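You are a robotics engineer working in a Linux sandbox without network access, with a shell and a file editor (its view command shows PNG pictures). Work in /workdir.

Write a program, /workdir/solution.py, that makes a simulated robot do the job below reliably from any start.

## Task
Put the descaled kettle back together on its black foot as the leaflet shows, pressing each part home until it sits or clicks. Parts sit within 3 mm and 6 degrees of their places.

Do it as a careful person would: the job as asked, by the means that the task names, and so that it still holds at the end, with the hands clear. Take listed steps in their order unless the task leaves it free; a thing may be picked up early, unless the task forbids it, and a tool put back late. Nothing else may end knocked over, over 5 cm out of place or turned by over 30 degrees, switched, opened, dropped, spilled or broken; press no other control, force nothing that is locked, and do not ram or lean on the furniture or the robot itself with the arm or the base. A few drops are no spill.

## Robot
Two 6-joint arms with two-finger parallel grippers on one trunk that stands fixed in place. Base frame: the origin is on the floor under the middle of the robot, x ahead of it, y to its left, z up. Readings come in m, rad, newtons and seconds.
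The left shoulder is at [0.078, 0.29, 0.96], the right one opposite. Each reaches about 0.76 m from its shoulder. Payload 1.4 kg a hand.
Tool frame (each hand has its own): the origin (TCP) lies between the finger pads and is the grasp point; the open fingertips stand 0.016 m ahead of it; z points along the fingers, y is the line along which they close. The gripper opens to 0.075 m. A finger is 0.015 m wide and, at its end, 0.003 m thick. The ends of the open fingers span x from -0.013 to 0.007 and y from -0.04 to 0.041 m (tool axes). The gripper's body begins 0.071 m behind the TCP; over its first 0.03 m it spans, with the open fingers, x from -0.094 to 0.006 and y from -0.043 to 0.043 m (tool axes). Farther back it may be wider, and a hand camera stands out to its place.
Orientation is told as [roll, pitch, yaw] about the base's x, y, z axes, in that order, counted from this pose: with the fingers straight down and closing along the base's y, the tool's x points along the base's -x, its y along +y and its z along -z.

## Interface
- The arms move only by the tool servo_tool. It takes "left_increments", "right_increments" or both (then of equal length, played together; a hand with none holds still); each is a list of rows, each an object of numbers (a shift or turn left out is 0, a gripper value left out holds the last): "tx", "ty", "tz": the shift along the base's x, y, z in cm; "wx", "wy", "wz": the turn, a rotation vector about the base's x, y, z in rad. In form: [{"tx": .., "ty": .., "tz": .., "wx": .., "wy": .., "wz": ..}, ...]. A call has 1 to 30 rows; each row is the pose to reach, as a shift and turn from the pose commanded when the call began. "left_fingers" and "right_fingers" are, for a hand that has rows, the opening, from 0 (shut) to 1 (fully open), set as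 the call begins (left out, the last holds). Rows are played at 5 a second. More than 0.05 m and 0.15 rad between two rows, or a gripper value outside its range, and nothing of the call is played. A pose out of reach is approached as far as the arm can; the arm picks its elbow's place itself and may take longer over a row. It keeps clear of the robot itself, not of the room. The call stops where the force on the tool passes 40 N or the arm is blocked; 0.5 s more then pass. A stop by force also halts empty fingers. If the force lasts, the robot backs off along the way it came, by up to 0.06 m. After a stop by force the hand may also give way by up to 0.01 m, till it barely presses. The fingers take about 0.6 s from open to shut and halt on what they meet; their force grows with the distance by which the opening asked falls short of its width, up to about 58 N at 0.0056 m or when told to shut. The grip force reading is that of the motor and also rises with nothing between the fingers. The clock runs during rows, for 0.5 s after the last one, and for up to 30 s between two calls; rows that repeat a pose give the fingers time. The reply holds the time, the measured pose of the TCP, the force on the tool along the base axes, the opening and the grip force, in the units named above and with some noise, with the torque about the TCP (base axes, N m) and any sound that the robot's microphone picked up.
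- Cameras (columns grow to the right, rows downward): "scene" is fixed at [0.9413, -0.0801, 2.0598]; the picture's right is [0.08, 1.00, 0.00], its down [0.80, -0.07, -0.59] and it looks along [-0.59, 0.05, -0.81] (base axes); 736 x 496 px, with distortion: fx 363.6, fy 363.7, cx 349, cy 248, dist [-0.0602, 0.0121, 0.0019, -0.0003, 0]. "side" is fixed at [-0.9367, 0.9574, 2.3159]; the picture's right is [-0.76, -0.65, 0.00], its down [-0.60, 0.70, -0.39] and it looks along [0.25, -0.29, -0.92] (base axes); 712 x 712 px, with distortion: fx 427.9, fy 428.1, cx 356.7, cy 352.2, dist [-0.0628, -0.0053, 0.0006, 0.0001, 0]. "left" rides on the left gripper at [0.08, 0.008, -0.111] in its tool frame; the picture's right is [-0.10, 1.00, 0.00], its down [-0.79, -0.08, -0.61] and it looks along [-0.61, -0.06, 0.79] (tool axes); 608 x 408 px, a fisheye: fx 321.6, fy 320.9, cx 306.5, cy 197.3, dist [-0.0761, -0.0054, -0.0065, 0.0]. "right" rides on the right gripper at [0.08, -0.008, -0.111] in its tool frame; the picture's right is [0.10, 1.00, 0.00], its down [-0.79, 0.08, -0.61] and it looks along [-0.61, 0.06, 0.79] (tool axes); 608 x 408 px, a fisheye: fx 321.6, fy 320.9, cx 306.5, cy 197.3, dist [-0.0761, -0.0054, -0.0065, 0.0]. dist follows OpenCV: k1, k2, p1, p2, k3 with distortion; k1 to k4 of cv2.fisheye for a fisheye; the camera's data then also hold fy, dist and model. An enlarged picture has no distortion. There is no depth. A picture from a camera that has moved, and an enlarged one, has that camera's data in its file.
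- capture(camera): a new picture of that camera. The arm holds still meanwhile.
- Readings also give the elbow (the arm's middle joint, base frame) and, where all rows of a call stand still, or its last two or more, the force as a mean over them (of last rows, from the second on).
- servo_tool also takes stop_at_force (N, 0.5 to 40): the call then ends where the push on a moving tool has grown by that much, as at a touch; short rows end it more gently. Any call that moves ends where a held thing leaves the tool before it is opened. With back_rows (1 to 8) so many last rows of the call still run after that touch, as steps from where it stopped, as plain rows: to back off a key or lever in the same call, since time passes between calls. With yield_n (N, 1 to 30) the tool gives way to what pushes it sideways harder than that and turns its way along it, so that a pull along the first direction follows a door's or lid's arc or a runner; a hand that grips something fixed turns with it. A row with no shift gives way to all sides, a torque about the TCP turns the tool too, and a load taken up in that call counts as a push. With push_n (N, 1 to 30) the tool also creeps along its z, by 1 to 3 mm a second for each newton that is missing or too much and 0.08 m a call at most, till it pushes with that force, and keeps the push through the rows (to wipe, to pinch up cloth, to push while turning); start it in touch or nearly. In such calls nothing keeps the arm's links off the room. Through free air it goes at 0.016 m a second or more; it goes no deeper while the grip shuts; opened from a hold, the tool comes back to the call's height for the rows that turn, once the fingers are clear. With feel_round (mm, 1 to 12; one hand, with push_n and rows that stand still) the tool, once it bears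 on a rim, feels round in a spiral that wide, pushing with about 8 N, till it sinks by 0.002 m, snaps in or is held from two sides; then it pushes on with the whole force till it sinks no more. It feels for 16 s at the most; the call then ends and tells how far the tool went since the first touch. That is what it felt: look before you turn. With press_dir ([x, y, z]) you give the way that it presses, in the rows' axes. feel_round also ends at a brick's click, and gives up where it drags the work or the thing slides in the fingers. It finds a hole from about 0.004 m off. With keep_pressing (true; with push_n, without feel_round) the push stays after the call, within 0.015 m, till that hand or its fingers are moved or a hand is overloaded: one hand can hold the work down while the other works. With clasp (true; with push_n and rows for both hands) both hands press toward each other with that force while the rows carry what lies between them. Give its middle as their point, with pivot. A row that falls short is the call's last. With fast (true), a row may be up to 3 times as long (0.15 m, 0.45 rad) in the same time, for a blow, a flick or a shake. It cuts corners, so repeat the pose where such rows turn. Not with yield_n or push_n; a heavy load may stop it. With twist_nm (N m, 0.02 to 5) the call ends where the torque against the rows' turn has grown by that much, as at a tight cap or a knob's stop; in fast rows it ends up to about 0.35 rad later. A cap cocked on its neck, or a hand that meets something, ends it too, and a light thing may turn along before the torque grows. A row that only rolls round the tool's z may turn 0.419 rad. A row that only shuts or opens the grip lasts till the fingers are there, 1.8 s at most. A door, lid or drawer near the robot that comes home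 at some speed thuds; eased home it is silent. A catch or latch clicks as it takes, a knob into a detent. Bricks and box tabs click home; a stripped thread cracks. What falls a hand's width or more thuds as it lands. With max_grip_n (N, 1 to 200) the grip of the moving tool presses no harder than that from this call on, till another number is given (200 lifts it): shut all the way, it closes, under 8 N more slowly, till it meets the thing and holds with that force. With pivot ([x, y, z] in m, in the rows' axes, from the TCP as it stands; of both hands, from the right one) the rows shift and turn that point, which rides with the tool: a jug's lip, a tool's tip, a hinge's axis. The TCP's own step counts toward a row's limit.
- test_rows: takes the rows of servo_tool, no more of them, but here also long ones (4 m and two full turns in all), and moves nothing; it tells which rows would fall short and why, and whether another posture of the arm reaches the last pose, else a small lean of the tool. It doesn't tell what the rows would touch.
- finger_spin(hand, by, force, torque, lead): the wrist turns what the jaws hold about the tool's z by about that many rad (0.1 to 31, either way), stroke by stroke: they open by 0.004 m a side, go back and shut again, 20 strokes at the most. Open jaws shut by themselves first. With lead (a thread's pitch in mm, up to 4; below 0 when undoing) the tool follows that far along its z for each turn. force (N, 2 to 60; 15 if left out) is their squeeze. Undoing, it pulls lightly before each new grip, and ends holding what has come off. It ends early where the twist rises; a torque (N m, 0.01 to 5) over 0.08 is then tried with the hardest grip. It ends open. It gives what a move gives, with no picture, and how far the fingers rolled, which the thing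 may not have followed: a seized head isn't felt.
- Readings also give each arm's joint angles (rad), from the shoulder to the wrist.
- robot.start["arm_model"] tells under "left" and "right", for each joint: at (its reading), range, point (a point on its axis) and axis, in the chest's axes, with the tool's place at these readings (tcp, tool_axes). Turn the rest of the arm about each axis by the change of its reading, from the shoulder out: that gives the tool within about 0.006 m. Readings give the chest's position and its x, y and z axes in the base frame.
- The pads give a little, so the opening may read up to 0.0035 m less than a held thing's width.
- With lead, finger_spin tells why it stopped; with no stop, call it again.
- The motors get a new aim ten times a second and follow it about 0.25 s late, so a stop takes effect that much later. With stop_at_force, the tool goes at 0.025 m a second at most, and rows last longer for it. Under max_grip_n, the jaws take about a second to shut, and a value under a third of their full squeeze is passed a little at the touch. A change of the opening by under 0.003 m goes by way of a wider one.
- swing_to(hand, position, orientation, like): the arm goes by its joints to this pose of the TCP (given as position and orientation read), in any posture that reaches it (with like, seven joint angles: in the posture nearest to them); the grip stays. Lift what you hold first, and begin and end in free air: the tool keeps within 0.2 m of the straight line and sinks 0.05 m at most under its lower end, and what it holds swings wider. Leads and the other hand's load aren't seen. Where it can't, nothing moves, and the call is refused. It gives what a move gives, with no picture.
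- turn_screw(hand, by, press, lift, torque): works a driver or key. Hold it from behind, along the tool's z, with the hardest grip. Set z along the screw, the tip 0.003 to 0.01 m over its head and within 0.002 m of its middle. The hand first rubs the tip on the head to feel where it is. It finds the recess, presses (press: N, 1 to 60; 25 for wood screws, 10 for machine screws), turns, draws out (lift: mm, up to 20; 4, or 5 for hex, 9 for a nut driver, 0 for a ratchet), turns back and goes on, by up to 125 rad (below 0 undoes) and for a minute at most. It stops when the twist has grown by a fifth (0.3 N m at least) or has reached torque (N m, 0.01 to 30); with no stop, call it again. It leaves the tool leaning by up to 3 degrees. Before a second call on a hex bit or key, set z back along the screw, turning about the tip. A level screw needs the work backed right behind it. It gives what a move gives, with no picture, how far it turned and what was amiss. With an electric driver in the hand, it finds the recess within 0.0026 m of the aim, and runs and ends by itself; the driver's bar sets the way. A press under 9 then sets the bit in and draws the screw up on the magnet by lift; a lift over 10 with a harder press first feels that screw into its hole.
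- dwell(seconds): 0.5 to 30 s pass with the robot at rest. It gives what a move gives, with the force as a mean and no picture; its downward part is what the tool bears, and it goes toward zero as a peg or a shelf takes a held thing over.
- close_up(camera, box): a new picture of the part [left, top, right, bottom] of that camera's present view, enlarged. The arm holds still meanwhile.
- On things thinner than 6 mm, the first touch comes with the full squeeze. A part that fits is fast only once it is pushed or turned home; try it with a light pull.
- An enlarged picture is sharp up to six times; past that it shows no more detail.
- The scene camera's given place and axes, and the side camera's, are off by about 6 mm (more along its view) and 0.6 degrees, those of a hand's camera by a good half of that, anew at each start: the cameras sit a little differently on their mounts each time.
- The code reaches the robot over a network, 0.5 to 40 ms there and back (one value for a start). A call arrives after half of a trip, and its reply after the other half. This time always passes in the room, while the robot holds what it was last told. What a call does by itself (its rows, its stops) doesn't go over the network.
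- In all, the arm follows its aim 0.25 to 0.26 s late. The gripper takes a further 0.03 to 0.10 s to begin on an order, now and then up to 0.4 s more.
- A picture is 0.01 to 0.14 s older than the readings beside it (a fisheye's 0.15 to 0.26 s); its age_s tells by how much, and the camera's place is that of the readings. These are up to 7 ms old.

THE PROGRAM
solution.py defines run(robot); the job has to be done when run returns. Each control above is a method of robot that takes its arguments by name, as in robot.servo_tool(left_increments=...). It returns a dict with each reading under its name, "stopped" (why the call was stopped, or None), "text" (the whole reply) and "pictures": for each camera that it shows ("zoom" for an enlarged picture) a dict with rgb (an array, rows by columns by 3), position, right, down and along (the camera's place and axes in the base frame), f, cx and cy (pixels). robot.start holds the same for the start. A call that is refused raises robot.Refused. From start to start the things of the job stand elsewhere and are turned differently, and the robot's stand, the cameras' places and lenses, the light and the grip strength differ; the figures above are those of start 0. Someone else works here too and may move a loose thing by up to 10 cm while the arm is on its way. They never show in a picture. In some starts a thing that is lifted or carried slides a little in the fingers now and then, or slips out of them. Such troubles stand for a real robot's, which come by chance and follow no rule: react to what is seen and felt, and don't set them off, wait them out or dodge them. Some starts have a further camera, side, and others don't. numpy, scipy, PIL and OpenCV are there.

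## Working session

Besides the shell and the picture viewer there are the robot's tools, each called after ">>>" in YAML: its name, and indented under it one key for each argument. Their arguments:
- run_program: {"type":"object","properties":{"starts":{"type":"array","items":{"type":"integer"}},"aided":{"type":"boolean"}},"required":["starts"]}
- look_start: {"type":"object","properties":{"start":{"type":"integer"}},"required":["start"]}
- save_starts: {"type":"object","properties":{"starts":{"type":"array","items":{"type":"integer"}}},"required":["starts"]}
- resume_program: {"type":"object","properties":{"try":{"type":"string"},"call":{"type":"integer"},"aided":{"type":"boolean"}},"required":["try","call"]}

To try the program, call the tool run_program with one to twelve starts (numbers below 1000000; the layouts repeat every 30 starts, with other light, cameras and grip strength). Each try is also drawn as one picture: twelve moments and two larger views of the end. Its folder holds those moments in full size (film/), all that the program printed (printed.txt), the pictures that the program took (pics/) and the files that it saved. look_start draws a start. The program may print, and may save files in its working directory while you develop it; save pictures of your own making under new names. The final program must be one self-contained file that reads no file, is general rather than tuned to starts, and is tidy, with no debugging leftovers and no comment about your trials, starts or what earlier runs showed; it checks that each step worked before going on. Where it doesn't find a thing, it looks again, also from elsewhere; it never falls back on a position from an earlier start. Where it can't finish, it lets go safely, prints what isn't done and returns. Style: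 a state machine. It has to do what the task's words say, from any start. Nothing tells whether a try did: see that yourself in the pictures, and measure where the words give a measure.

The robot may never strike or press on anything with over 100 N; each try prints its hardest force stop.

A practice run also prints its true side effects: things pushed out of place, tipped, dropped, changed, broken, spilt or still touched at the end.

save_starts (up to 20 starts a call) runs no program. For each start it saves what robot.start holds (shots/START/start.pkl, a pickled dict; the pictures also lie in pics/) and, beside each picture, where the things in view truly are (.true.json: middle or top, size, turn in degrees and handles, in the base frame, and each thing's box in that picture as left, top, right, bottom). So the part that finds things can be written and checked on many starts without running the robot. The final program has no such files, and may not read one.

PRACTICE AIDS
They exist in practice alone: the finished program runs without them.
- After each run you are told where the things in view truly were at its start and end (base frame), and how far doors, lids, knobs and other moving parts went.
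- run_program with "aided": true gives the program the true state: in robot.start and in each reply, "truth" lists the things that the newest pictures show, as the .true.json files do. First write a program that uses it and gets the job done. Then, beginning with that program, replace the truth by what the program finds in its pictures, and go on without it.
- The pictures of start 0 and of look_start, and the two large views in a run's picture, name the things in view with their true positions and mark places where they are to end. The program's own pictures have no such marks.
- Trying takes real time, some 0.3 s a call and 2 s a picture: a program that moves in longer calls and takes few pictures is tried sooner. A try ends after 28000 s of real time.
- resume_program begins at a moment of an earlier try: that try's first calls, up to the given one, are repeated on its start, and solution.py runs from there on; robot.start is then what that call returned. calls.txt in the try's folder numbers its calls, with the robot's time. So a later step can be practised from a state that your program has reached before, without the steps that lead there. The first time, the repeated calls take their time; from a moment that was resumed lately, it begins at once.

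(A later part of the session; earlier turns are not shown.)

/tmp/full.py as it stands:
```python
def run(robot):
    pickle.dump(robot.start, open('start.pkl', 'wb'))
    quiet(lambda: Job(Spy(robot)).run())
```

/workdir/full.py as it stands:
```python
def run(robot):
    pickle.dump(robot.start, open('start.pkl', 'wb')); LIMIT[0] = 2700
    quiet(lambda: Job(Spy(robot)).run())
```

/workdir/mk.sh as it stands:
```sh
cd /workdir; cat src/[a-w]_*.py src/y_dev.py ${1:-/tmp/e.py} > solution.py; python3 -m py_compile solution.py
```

>>> run_program:
  starts: [18,30,31,32,33,34,35,36,37,38,39]
  aided: true

```text
start 18: the program ran to its end; ended at 96 s after 52 calls; force stops 0; side effects: none; picture: runs/027_start18/film.png
truly, at the start (base frame, m): kettle foot middle [0.308, 0.051, 0.765], turned 145.0 degrees; control block middle [0.249, -0.428, 0.754], turned 32.0 degrees; heating plate middle [0.482, 0.415, 0.761], turned 82.0 degrees; seal ring middle [0.329, 0.429, 0.757], turned -12.0 degrees; limescale filter middle [0.478, 0.007, 0.744], turned 21.0 degrees; steam pipe middle [0.438, -0.215, 0.783], turned -90.0 degrees; water gauge middle [0.418, -0.275, 0.796], turned -90.0 degrees; thermostat middle [0.506, -0.493, 0.749], turned 72.0 degrees; steel jug middle [0.588, 0.224, 0.809], turned -67.0 degrees; kettle handle middle [0.469, -0.157, 0.757], turned 29.0 degrees; switch block middle [0.302, -0.269, 0.758], turned 50.0 degrees; pilot lens middle [0.589, -0.245, 0.749], turned 0.0 degrees; rocker cap middle [0.346, -0.113, 0.748], turned -33.0 degrees; dished lid middle [0.498, -0.37, 0.763], turned -90.0 degrees; lid knob middle [0.319, -0.202, 0.758], turned 122.0 degrees; teakettle parts board middle [0.416, 0.3,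 0.744], turned -91.0 degrees
truly, at the end (base frame, m): kettle foot middle [0.308, 0.051, 0.765], turned 145.0 degrees; control block middle [0.249, -0.428, 0.754], turned 32.0 degrees; heating plate middle [0.482, 0.415, 0.761], turned 82.0 degrees; seal ring middle [0.329, 0.429, 0.757], turned -12.0 degrees; limescale filter middle [0.478, 0.007, 0.744], turned 21.0 degrees; steam pipe middle [0.438, -0.215, 0.783], turned -90.0 degrees; water gauge middle [0.418, -0.275, 0.796], turned -90.0 degrees; thermostat middle [0.544, -0.275, 0.757], turned 144.0 degrees; thermostat middle [0.506, -0.493, 0.749], turned 72.0 degrees; steel jug middle [0.588, 0.224, 0.809], turned -67.0 degrees; kettle handle middle [0.469, -0.157, 0.757], turned 29.0 degrees; switch block middle [0.302, -0.269, 0.758], turned 50.0 degrees; pilot lens middle [0.589, -0.245, 0.749], turned 0.0 degrees; rocker cap middle [0.346, -0.113, 0.748], turned -33.0 degrees; dished lid middle [0.498, -0.37, 0.763], turned -90.0 degrees; lid knob middle [0.319, -0.202, 0.758], turned 122.0 degrees
off [3.9 -1.4 -0.6] unknown [] far {'foot': '[-1.8 5.9 0.3]', 'second thermostat': '[-38.7 -217.6 -6.7]'} tilted {'block': 13, 'jug': 7, 'filter': 24, 'handle': 7} twins 222

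start 30: the program ran to its end; ended at 97 s after 54 calls; force stops 0; side effects: none; picture: runs/027_start30/film.png
truly, at the start (base frame, m): kettle foot middle [0.555, -0.026, 0.765], turned 176.0 degrees; control block middle [0.483, -0.515, 0.747], turned -151.0 degrees; heating plate middle [0.398, -0.021, 0.753], turned -92.0 degrees; seal ring middle [0.426, 0.431, 0.756], turned -108.0 degrees; limescale filter middle [0.4, -0.543, 0.744], turned 139.0 degrees; steam pipe middle [0.538, -0.215, 0.783], turned -90.0 degrees; water gauge middle [0.518, -0.275, 0.796], turned -90.0 degrees; thermostat middle [0.342, -0.428, 0.749], turned 129.0 degrees; thermostat middle [0.532, -0.415, 0.757], turned 121.0 degrees; steel jug middle [0.467, 0.225, 0.81], turned 32.0 degrees; kettle handle middle [0.357, -0.234, 0.761], turned -138.0 degrees; switch block middle [0.472, -0.249, 0.758], turned -153.0 degrees; rocker cap middle [0.568, -0.458, 0.748], turned -52.0 degrees; dished lid middle [0.613, -0.326, 0.763], turned -177.0 degrees; lid knob middle [0.524, -0.129, 0.75], turned -39.0 degrees; teakettle parts board middle [0.513, -0.315, 0.762], turned -90.0 degrees
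truly, at the end (base frame, m): kettle foot middle [0.555, -0.026, 0.765], turned 176.0 degrees; control block middle [0.483, -0.515, 0.747], turned -151.0 degrees; heating plate middle [0.398, -0.021, 0.753], turned -92.0 degrees; seal ring middle [0.426, 0.431, 0.756], turned -108.0 degrees; limescale filter middle [0.4, -0.543, 0.744], turned 139.0 degrees; steam pipe middle [0.538, -0.215, 0.783], turned -90.0 degrees; water gauge middle [0.518, -0.275, 0.796], turned -90.0 degrees; thermostat middle [0.342, -0.428, 0.749], turned 129.0 degrees; thermostat middle [0.532, -0.415, 0.757], turned 121.0 degrees; steel jug middle [0.467, 0.225, 0.81], turned 32.0 degrees; kettle handle middle [0.357, -0.234, 0.761], turned -138.0 degrees; switch block middle [0.472, -0.249, 0.758], turned -153.0 degrees; pilot lens middle [0.586, -0.173, 0.749], turned 149.0 degrees; rocker cap middle [0.568, -0.458, 0.748], turned -52.0 degrees; dished lid middle [0.613, -0.326, 0.763], turned -177.0 degrees; lid knob middle [0.524, -0.129, 0.75], turned -39.0 degrees
off [6.8 0.8 -0.2] unknown [] far {} tilted {'seal': 8, 'filter': 24, 'handle': 7} twins 192

start 31: the program ran to its end; ended at 96 s after 55 calls; force stops 0; side effects: none; picture: runs/027_start31/film.png
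truly, at the start (base frame, m): kettle foot middle [0.625, -0.005, 0.765], turned -14.0 degrees; control block middle [0.432, -0.536, 0.747], turned -137.0 degrees; heating plate middle [0.406, 0.11, 0.758], turned 2.0 degrees; seal ring middle [0.379, 0.323, 0.757], turned -168.0 degrees; limescale filter middle [0.396, -0.252, 0.752], turned 148.0 degrees; steam pipe middle [0.538, -0.215, 0.783], turned -90.0 degrees; water gauge middle [0.518, -0.275, 0.796], turned -90.0 degrees; thermostat middle [0.337, -0.323, 0.749], turned 97.0 degrees; thermostat middle [0.534, -0.127, 0.749], turned 149.0 degrees; steel jug middle [0.583, 0.401, 0.81], turned -5.0 degrees; kettle handle middle [0.623, -0.296, 0.761], turned 112.0 degrees; switch block middle [0.333, -0.424, 0.75], turned -136.0 degrees; pilot lens middle [0.355, -0.195, 0.757], turned -31.0 degrees; rocker cap middle [0.435, -0.266, 0.756], turned 38.0 degrees; dished lid middle [0.581, -0.427, 0.763], turned 103.0 degrees; lid knob middle [0.386, -0.15, 0.75], turned 86.0 degrees
truly, at the end (base frame, m): kettle foot middle [0.625, -0.005, 0.765], turned -14.0 degrees; control block middle [0.432, -0.536, 0.747], turned -137.0 degrees; heating plate middle [0.406, 0.11, 0.758], turned 2.0 degrees; seal ring middle [0.379, 0.323, 0.757], turned -168.0 degrees; limescale filter middle [0.396, -0.252, 0.752], turned 148.0 degrees; steam pipe middle [0.538, -0.215, 0.783], turned -90.0 degrees; water gauge middle [0.518, -0.275, 0.796], turned -90.0 degrees; thermostat middle [0.337, -0.323, 0.749], turned 97.0 degrees; thermostat middle [0.534, -0.127, 0.749], turned 149.0 degrees; steel jug middle [0.583, 0.401, 0.81], turned -5.0 degrees; kettle handle middle [0.623, -0.296, 0.761], turned 112.0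 degrees; switch block middle [0.333, -0.424, 0.75], turned -136.0 degrees; pilot lens middle [0.355, -0.195, 0.757], turned -31.0 degrees; rocker cap middle [0.435, -0.266, 0.756], turned 38.0 degrees; dished lid middle [0.581, -0.427, 0.763], turned 103.0 degrees; lid knob middle [0.386, -0.15, 0.75], turned 86.0 degrees
off [-1.0 2.4 -0.4] unknown [] far {} tilted {'plate': 6, 'filter': 23} twins 279

start 32: the program ran to its end; ended at 93 s after 50 calls; force stops 0; side effects: none; picture: runs/027_start32/film.png
truly, at the start (base frame, m): kettle foot middle [0.451, 0.025, 0.765], turned -30.0 degrees; control block middle [0.52, -0.451, 0.747], turned 2.0 degrees; heating plate middle [0.295, 0.196, 0.761], turned -110.0 degrees; seal ring middle [0.317, 0.481, 0.754], turned 106.0 degrees; limescale filter middle [0.321, 0.033, 0.744], turned 110.0 degrees; steam pipe middle [0.438, -0.165, 0.783], turned -90.0 degrees; water gauge middle [0.418, -0.225, 0.796], turned -90.0 degrees; thermostat middle [0.464, -0.112, 0.749], turned 165.0 degrees; thermostat middle [0.236, -0.212, 0.749], turned -168.0 degrees; steel jug middle [0.546, 0.414, 0.811], turned -131.0 degrees; kettle handle middle [0.277, -0.065, 0.753], turned 164.0 degrees; switch block middle [0.383, -0.102, 0.75], turned -96.0 degrees; pilot lens middle [0.22, -0.311, 0.749], turned 92.0 degrees; rocker cap middle [0.511, -0.121, 0.748], turned 5.0 degrees; dished lid middle [0.361, -0.411, 0.762], turned -7.0 degrees; lid knob middle [0.57, -0.154, 0.758], turned -111.0 degrees
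truly, at the end (base frame, m): kettle foot middle [0.451, 0.025, 0.765], turned -30.0 degrees; control block middle [0.52, -0.451, 0.747], turned 2.0 degrees; heating plate middle [0.295, 0.196, 0.761], turned -110.0 degrees; seal ring middle [0.317, 0.481, 0.754], turned 106.0 degrees; limescale filter middle [0.321, 0.033, 0.744], turned 110.0 degrees; steam pipe middle [0.438, -0.165, 0.783], turned -90.0 degrees; water gauge middle [0.418, -0.225, 0.796], turned -90.0 degrees; thermostat middle [0.464, -0.112, 0.749], turned 165.0 degrees; thermostat middle [0.236, -0.212, 0.749], turned -168.0 degrees; steel jug middle [0.546, 0.414, 0.811], turned -131.0 degrees; kettle handle middle [0.277, -0.065, 0.753], turned 164.0 degrees; switch block middle [0.383, -0.102, 0.75], turned -96.0 degrees; pilot lens middle [0.22, -0.311, 0.749], turned 92.0 degrees; rocker cap middle [0.511, -0.121, 0.748], turned 5.0 degrees; dished lid middle [0.361, -0.411, 0.762], turned -7.0 degrees; lid knob middle [0.57, -0.154, 0.758], turned -111.0 degrees
off [-6.9 -4.4 -0.5] unknown [] far {} tilted {'seal': 6, 'jug': 7, 'filter': 24, 'lid': 7} twins 250

start 33: the program ran to its end; ended at 94 s after 54 calls; force stops 0; side effects: none; picture: runs/027_start33/film.png
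truly, at the start (base frame, m): kettle foot middle [0.487, -0.122, 0.765], turned -30.0 degrees; control block middle [0.364, -0.48, 0.755], turned 176.0 degrees; heating plate middle [0.368, 0.115, 0.761], turned 109.0 degrees; seal ring middle [0.415, 0.376, 0.756], turned 121.0 degrees; limescale filter middle [0.644, -0.081, 0.744], turned -161.0 degrees; steam pipe middle [0.488, -0.265, 0.783], turned -90.0 degrees; water gauge middle [0.468, -0.325, 0.796], turned -90.0 degrees; thermostat middle [0.554, -0.324, 0.757], turned 114.0 degrees; thermostat middle [0.288, -0.422, 0.749], turned -144.0 degrees; steel jug middle [0.628, 0.33, 0.81], turned 27.0 degrees; kettle handle middle [0.313, -0.134, 0.753], turned 91.0 degrees; switch block middle [0.449, 0.002, 0.75], turned 2.0 degrees; pilot lens middle [0.631, -0.268, 0.749], turned 141.0 degrees; rocker cap middle [0.429, -0.506, 0.748], turned -88.0 degrees; dished lid middle [0.568, -0.454, 0.763], turned 95.0 degrees; lid knob middle [0.321, -0.22, 0.755], turned -4.0 degrees
truly, at the end (base frame, m): kettle foot middle [0.487, -0.122, 0.765], turned -30.0 degrees; control block middle [0.364, -0.48, 0.755], turned 176.0 degrees; heating plate middle [0.368, 0.115, 0.761], turned 109.0 degrees; seal ring middle [0.415, 0.376, 0.756], turned 121.0 degrees; limescale filter middle [0.644, -0.081, 0.744], turned -161.0 degrees; steam pipe middle [0.488, -0.265, 0.783], turned -90.0 degrees; water gauge middle [0.468, -0.325, 0.796], turned -90.0 degrees; thermostat middle [0.554, -0.324, 0.757], turned 114.0 degrees; thermostat middle [0.288, -0.422, 0.749], turned -144.0 degrees; steel jug middle [0.628, 0.33, 0.81], turned 27.0 degrees; kettle handle middle [0.313, -0.134, 0.753], turned 91.0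 degrees; switch block middle [0.449, 0.002, 0.75], turned 2.0 degrees; pilot lens middle [0.631, -0.268, 0.749], turned 141.0 degrees; rocker cap middle [0.429, -0.506, 0.748], turned -88.0 degrees; dished lid middle [0.568, -0.454, 0.763], turned 95.0 degrees; lid knob middle [0.321, -0.22, 0.755], turned -4.0 degrees
off [-11.0 5.5 -0.6] unknown [] far {'foot': '[1.3 -9.2 0.1]'} tilted {'seal': 8, 'filter': 23, 'knob': 20} twins 285

start 34: the program ran to its end; ended at 96 s after 53 calls; force stops 0; side effects: none; picture: runs/027_start34/film.png
truly, at the start (base frame, m): kettle foot middle [0.489, -0.081, 0.765], turned 91.0 degrees; control block middle [0.301, -0.467, 0.755], turned 58.0 degrees; heating plate middle [0.391, 0.128, 0.761], turned -37.0 degrees; seal ring middle [0.483, 0.34, 0.757], turned 29.0 degrees; limescale filter middle [0.441, -0.459, 0.752], turned -112.0 degrees; steam pipe middle [0.488, -0.265, 0.783], turned -90.0 degrees; water gauge middle [0.468, -0.325, 0.796], turned -90.0 degrees; thermostat middle [0.326, -0.246, 0.757], turned -127.0 degrees; thermostat middle [0.385, -0.463, 0.757], turned -117.0 degrees; steel jug middle [0.58, 0.138, 0.81], turned 70.0 degrees; kettle handle middle [0.454, -0.381, 0.761], turned 107.0 degrees; switch block middle [0.552, -0.202, 0.75], turned 75.0 degrees; pilot lens middle [0.443, -0.533, 0.749], turned 105.0 degrees; rocker cap middle [0.622, -0.331, 0.756], turned 93.0 degrees; dished lid middle [0.572, -0.504, 0.763], turned 101.0 degrees; lid knob middle [0.356, -0.002, 0.75], turned 127.0 degrees
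truly, at the end (base frame, m): kettle foot middle [0.489, -0.081, 0.765], turned 91.0 degrees; control block middle [0.301, -0.467, 0.755], turned 58.0 degrees; heating plate middle [0.391, 0.128, 0.761], turned -37.0 degrees; seal ring middle [0.483, 0.34, 0.757], turned 29.0 degrees; limescale filter middle [0.441, -0.459, 0.752], turned -112.0 degrees; steam pipe middle [0.488, -0.265, 0.783], turned -90.0 degrees; water gauge middle [0.468, -0.325, 0.796], turned -90.0 degrees; thermostat middle [0.326, -0.246, 0.757], turned -127.0 degrees; thermostat middle [0.385, -0.463, 0.757], turned -117.0 degrees; steel jug middle [0.58, 0.138, 0.81], turned 70.0 degrees; kettle handle middle [0.454, -0.381, 0.761], turned 107.0 degrees; switch block middle [0.552, -0.202, 0.75], turned 75.0 degrees; pilot lens middle [0.443, -0.533, 0.749], turned 105.0 degrees; rocker cap middle [0.622, -0.331, 0.756], turned 93.0 degrees; dished lid middle [0.572, -0.504, 0.763], turned 101.0 degrees; lid knob middle [0.356, -0.002, 0.75], turned 127.0 degrees
off [-15.7 9.3 -0.6] unknown [] far {'jug': '[9.2 -4.5 -0.5]', 'handle': '[-0.3 -13.7 -0.5]', 'lid': '[-2.2 0.7 6.7]'} tilted {'block': 10, 'filter': 24} twins 226

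start 35: the program ran to its end; ended at 96 s after 54 calls; force stops 0; side effects: none; picture: runs/027_start35/film.png
truly, at the start (base frame, m): kettle foot middle [0.458, -0.137, 0.765], turned 25.0 degrees; control block middle [0.342, -0.462, 0.752], turned -173.0 degrees; heating plate middle [0.391, 0.087, 0.761], turned -81.0 degrees; seal ring middle [0.411, 0.29, 0.757], turned -142.0 degrees; limescale filter middle [0.611, -0.15, 0.744], turned -68.0 degrees; steam pipe middle [0.538, -0.315, 0.783], turned -90.0 degrees; water gauge middle [0.518, -0.375, 0.796], turned -90.0 degrees; thermostat middle [0.67, -0.295, 0.757], turned -148.0 degrees; thermostat middle [0.368, -0.251, 0.749], turned -46.0 degrees; steel jug middle [0.596, 0.321, 0.81], turned 76.0 degrees; kettle handle middle [0.583, 0.028, 0.758], turned 27.0 degrees; switch block middle [0.528, -0.259, 0.75], turned -160.0 degrees; rocker cap middle [0.408, -0.412, 0.756], turned 9.0 degrees; dished lid middle [0.609, -0.517, 0.763], turned 104.0 degrees; lid knob middle [0.463, -0.542, 0.758], turned -54.0 degrees; teakettle parts board middle [0.519, 0.196, 0.744], turned -91.0 degrees
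truly, at the end (base frame, m): kettle foot middle [0.458, -0.137, 0.765], turned 25.0 degrees; control block middle [0.342, -0.462, 0.752], turned -173.0 degrees; heating plate middle [0.391, 0.087, 0.761], turned -81.0 degrees; seal ring middle [0.411, 0.29, 0.757], turned -142.0 degrees; limescale filter middle [0.611, -0.15, 0.744], turned -68.0 degrees; steam pipe middle [0.538, -0.315, 0.783], turned -90.0 degrees; water gauge middle [0.518, -0.375, 0.796], turned -90.0 degrees; thermostat middle [0.67, -0.295, 0.757], turned -148.0 degrees; thermostat middle [0.368, -0.251, 0.749], turned -46.0 degrees; steel jug middle [0.596, 0.321, 0.81], turned 76.0 degrees; kettle handle middle [0.583, 0.028, 0.758], turned 27.0 degrees; switch block middle [0.528, -0.259, 0.75], turned -160.0 degrees; rocker cap middle [0.408, -0.412, 0.756], turned 9.0 degrees; dished lid middle [0.609, -0.517, 0.763], turned 104.0 degrees; lid knob middle [0.463, -0.542, 0.758], turned -54.0 degrees
off [1.4 2.5 -0.1] unknown [] far {'handle': '[0.4 0.3 5.7]'} tilted {'block': 18, 'filter': 24, 'handle': 8, 'switch': 41} twins 307

start 36: the program ran to its end; ended at 97 s after 54 calls; force stops 0; side effects: none; picture: runs/027_start36/film.png
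truly, at the start (base frame, m): kettle foot middle [0.598, -0.028, 0.765], turned 1.0 degrees; control block middle [0.498, -0.343, 0.755], turned 176.0 degrees; heating plate middle [0.402, 0.067, 0.753], turned 12.0 degrees; seal ring middle [0.397, 0.428, 0.755], turned 55.0 degrees; limescale filter middle [0.33, -0.367, 0.748], turned -22.0 degrees; steam pipe middle [0.538, -0.215, 0.783], turned -90.0 degrees; water gauge middle [0.518, -0.275, 0.796], turned -90.0 degrees; thermostat middle [0.422, -0.063, 0.749], turned -145.0 degrees; thermostat middle [0.331, -0.211, 0.749], turned -85.0 degrees; steel jug middle [0.632, 0.277, 0.81], turned 8.0 degrees; kettle handle middle [0.496, -0.194, 0.763], turned -19.0 degrees; switch block middle [0.385, -0.379, 0.758], turned -95.0 degrees; pilot lens middle [0.397, -0.471, 0.749], turned -33.0 degrees; rocker cap middle [0.364, -0.241, 0.756], turned -166.0 degrees; dished lid middle [0.598, -0.37, 0.763], turned -90.0 degrees; lid knob middle [0.496, -0.459, 0.756], turned -106.0 degrees
truly, at the end (base frame, m): kettle foot middle [0.598, -0.028, 0.765], turned 1.0 degrees; control block middle [0.498, -0.343, 0.755], turned 176.0 degrees; heating plate middle [0.402, 0.067, 0.753], turned 12.0 degrees; seal ring middle [0.397, 0.428, 0.755], turned 55.0 degrees; limescale filter middle [0.33, -0.367, 0.748], turned -22.0 degrees; steam pipe middle [0.538, -0.215, 0.783], turned -90.0 degrees; water gauge middle [0.518, -0.275, 0.796], turned -90.0 degrees; thermostat middle [0.422, -0.063, 0.749], turned -145.0 degrees; thermostat middle [0.331, -0.211, 0.749], turned -85.0 degrees; steel jug middle [0.632, 0.277, 0.81], turned 8.0 degrees; kettle handle middle [0.496, -0.194, 0.763], turned -19.0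 degrees; switch block middle [0.385, -0.379, 0.758], turned -95.0 degrees; pilot lens middle [0.397, -0.471, 0.749], turned -33.0 degrees; rocker cap middle [0.364, -0.241, 0.756], turned -166.0 degrees; dished lid middle [0.598, -0.37, 0.763], turned -90.0 degrees; lid knob middle [0.496, -0.459, 0.756], turned -106.0 degrees
off [3.8 2.9 -0.4] unknown [] far {'knob': '[-1.5 4.8 8.8]'} tilted {'thermostat': 11, 'seal': 8, 'filter': 44, 'handle': 5, 'knob': 7} twins 174

start 37: the program ran to its end; ended at 95 s after 53 calls; force stops 0; side effects: none; picture: runs/027_start37/film.png
truly, at the start (base frame, m): kettle foot middle [0.55, -0.022, 0.765], turned -8.0 degrees; control block middle [0.422, -0.517, 0.752], turned -76.0 degrees; heating plate middle [0.393, 0.113, 0.76], turned -91.0 degrees; seal ring middle [0.468, 0.245, 0.757], turned 168.0 degrees; limescale filter middle [0.481, -0.183, 0.744], turned 132.0 degrees; steam pipe middle [0.538, -0.265, 0.783], turned -90.0 degrees; water gauge middle [0.518, -0.325, 0.796], turned -90.0 degrees; thermostat middle [0.663, -0.378, 0.757], turned -123.0 degrees; thermostat middle [0.569, -0.299, 0.757], turned 161.0 degrees; steel jug middle [0.687, 0.165, 0.81], turned -28.0 degrees; kettle handle middle [0.546, -0.154, 0.753], turned 98.0 degrees; switch block middle [0.338, -0.404, 0.75], turned -112.0 degrees; pilot lens middle [0.486, -0.308, 0.757], turned 77.0 degrees; rocker cap middle [0.39, -0.439, 0.756], turned 25.0 degrees; dished lid middle [0.614, -0.52, 0.761], turned 167.0 degrees; lid knob middle [0.352, -0.154, 0.75], turned 26.0 degrees
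truly, at the end (base frame, m): kettle foot middle [0.55, -0.022, 0.765], turned -8.0 degrees; control block middle [0.422, -0.517, 0.752], turned -76.0 degrees; heating plate middle [0.393, 0.113, 0.76], turned -91.0 degrees; seal ring middle [0.468, 0.245, 0.757], turned 168.0 degrees; limescale filter middle [0.481, -0.183, 0.744], turned 132.0 degrees; steam pipe middle [0.538, -0.265, 0.783], turned -90.0 degrees; water gauge middle [0.518, -0.325, 0.796], turned -90.0 degrees; thermostat middle [0.663, -0.378, 0.757], turned -123.0 degrees; thermostat middle [0.569, -0.299, 0.757], turned 161.0 degrees; steel jug middle [0.687, 0.165, 0.81], turned -28.0 degrees; kettle handle middle [0.546, -0.154, 0.753], turned 98.0 degrees; switch block middle [0.338, -0.404, 0.75], turned -112.0 degrees; pilot lens middle [0.486, -0.308, 0.757], turned 77.0 degrees; rocker cap middle [0.39, -0.439, 0.756], turned 25.0 degrees; dished lid middle [0.614, -0.52, 0.761], turned 167.0 degrees; lid knob middle [0.352, -0.154, 0.75], turned 26.0 degrees
off [2.8 3.3 -0.4] unknown [] far {} tilted {'block': 11, 'plate': 9, 'filter': 23} twins 124

start 38: the program ran to its end; ended at 97 s after 54 calls; force stops 0; side effects: none; picture: runs/027_start38/film.png
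truly, at the start (base frame, m): kettle foot middle [0.395, -0.127, 0.765], turned 1.0 degrees; control block middle [0.451, -0.64, 0.747], turned -2.0 degrees; heating plate middle [0.386, 0.046, 0.761], turned 156.0 degrees; seal ring middle [0.518, 0.33, 0.756], turned 90.0 degrees; limescale filter middle [0.423, -0.378, 0.752], turned -120.0 degrees; steam pipe middle [0.538, -0.315, 0.783], turned -90.0 degrees; water gauge middle [0.518, -0.375, 0.796], turned -90.0 degrees; thermostat middle [0.579, -0.326, 0.757], turned 72.0 degrees; thermostat middle [0.553, -0.386, 0.757], turned 68.0 degrees; steel jug middle [0.607, 0.119, 0.81], turned 161.0 degrees; kettle handle middle [0.556, -0.241, 0.753], turned 145.0 degrees; switch block middle [0.369, -0.235, 0.75], turned -173.0 degrees; pilot lens middle [0.521, -0.106, 0.749], turned 18.0 degrees; rocker cap middle [0.378, -0.613, 0.748], turned 127.0 degrees; dished lid middle [0.616, -0.536, 0.763], turned 37.0 degrees; lid knob middle [0.447, -0.23, 0.75], turned 49.0 degrees
truly, at the end (base frame, m): kettle foot middle [0.395, -0.127, 0.765], turned 1.0 degrees; control block middle [0.451, -0.64, 0.747], turned -2.0 degrees; heating plate middle [0.386, 0.046, 0.761], turned 156.0 degrees; seal ring middle [0.518, 0.33, 0.756], turned 90.0 degrees; limescale filter middle [0.423, -0.378, 0.752], turned -120.0 degrees; steam pipe middle [0.538, -0.315, 0.783], turned -90.0 degrees; water gauge middle [0.518, -0.375, 0.796], turned -90.0 degrees; thermostat middle [0.579, -0.326, 0.757], turned 72.0 degrees; thermostat middle [0.553, -0.386, 0.757], turned 68.0 degrees; steel jug middle [0.607, 0.119, 0.81], turned 161.0 degrees; kettle handle middle [0.556, -0.241, 0.753], turned 145.0 degrees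; switch block middle [0.369, -0.235, 0.75], turned -173.0 degrees; pilot lens middle [0.521, -0.106, 0.749], turned 18.0 degrees; rocker cap middle [0.378, -0.613, 0.748], turned 127.0 degrees; dished lid middle [0.616, -0.536, 0.763], turned 37.0 degrees; lid knob middle [0.447, -0.23, 0.75], turned 49.0 degrees
off [-1.2 2.0 -0.0] unknown [] far {} tilted {'plate': 9, 'seal': 8, 'filter': 25} twins 66

start 39: the program ran to its end; ended at 95 s after 54 calls; force stops 0; side effects: none; picture: runs/027_start39/film.png
truly, at the start (base frame, m): kettle foot middle [0.522, -0.033, 0.765], turned -121.0 degrees; control block middle [0.316, -0.443, 0.755], turned -90.0 degrees; heating plate middle [0.364, 0.177, 0.761], turned -175.0 degrees; seal ring middle [0.39, 0.445, 0.755], turned 131.0 degrees; limescale filter middle [0.333, -0.044, 0.744], turned 2.0 degrees; steam pipe middle [0.492, -0.217, 0.783], turned -92.0 degrees; water gauge middle [0.47, -0.277, 0.796], turned -92.0 degrees; thermostat middle [0.359, -0.332, 0.757], turned -61.0 degrees; thermostat middle [0.399, -0.122, 0.749], turned 61.0 degrees; steel jug middle [0.618, 0.366, 0.811], turned -178.0 degrees; kettle handle middle [0.388, 0.022, 0.753], turned -87.0 degrees; switch block middle [0.328, -0.106, 0.75], turned -118.0 degrees; rocker cap middle [0.593, -0.306, 0.756], turned 0.0 degrees; dished lid middle [0.516, -0.477, 0.761], turned 125.0 degrees; lid knob middle [0.623, -0.227, 0.758], turned 53.0 degrees; teakettle parts board middle [0.464, -0.316, 0.762], turned -92.0 degrees
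truly, at the end (base frame, m): kettle foot middle [0.522, -0.033, 0.765], turned -121.0 degrees; control block middle [0.316, -0.443, 0.755], turned -90.0 degrees; heating plate middle [0.364, 0.177, 0.761], turned -175.0 degrees; seal ring middle [0.39, 0.445, 0.755], turned 131.0 degrees; limescale filter middle [0.333, -0.044, 0.744], turned 2.0 degrees; steam pipe middle [0.492, -0.217, 0.783], turned -92.0 degrees; water gauge middle [0.47, -0.277, 0.796], turned -92.0 degrees; thermostat middle [0.359, -0.332, 0.757], turned -61.0 degrees; thermostat middle [0.399, -0.122, 0.749], turned 61.0 degrees; steel jug middle [0.618, 0.366, 0.811], turned -178.0 degrees; kettle handle middle [0.388, 0.022, 0.753], turned -87.0 degrees; switch block middle [0.328, -0.106, 0.75], turned -118.0 degrees; pilot lens middle [0.549, -0.213, 0.757], turned -118.0 degrees; rocker cap middle [0.593, -0.306, 0.756], turned 0.0 degrees; dished lid middle [0.516, -0.477, 0.761], turned 125.0 degrees; lid knob middle [0.623, -0.227, 0.758], turned 53.0 degrees
off [2.7 3.8 -0.3] unknown [] far {} tilted {'seal': 8, 'jug': 6, 'filter': 24, 'lid': 6} twins 215
```

```bash
cd /workdir && cp -r src bak/src_run28 && sh mk.sh full.py; nproc; df -h /workdir | tail -1
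```

```text
2
/dev/vda        252G  9.8G   72G  13% /
```

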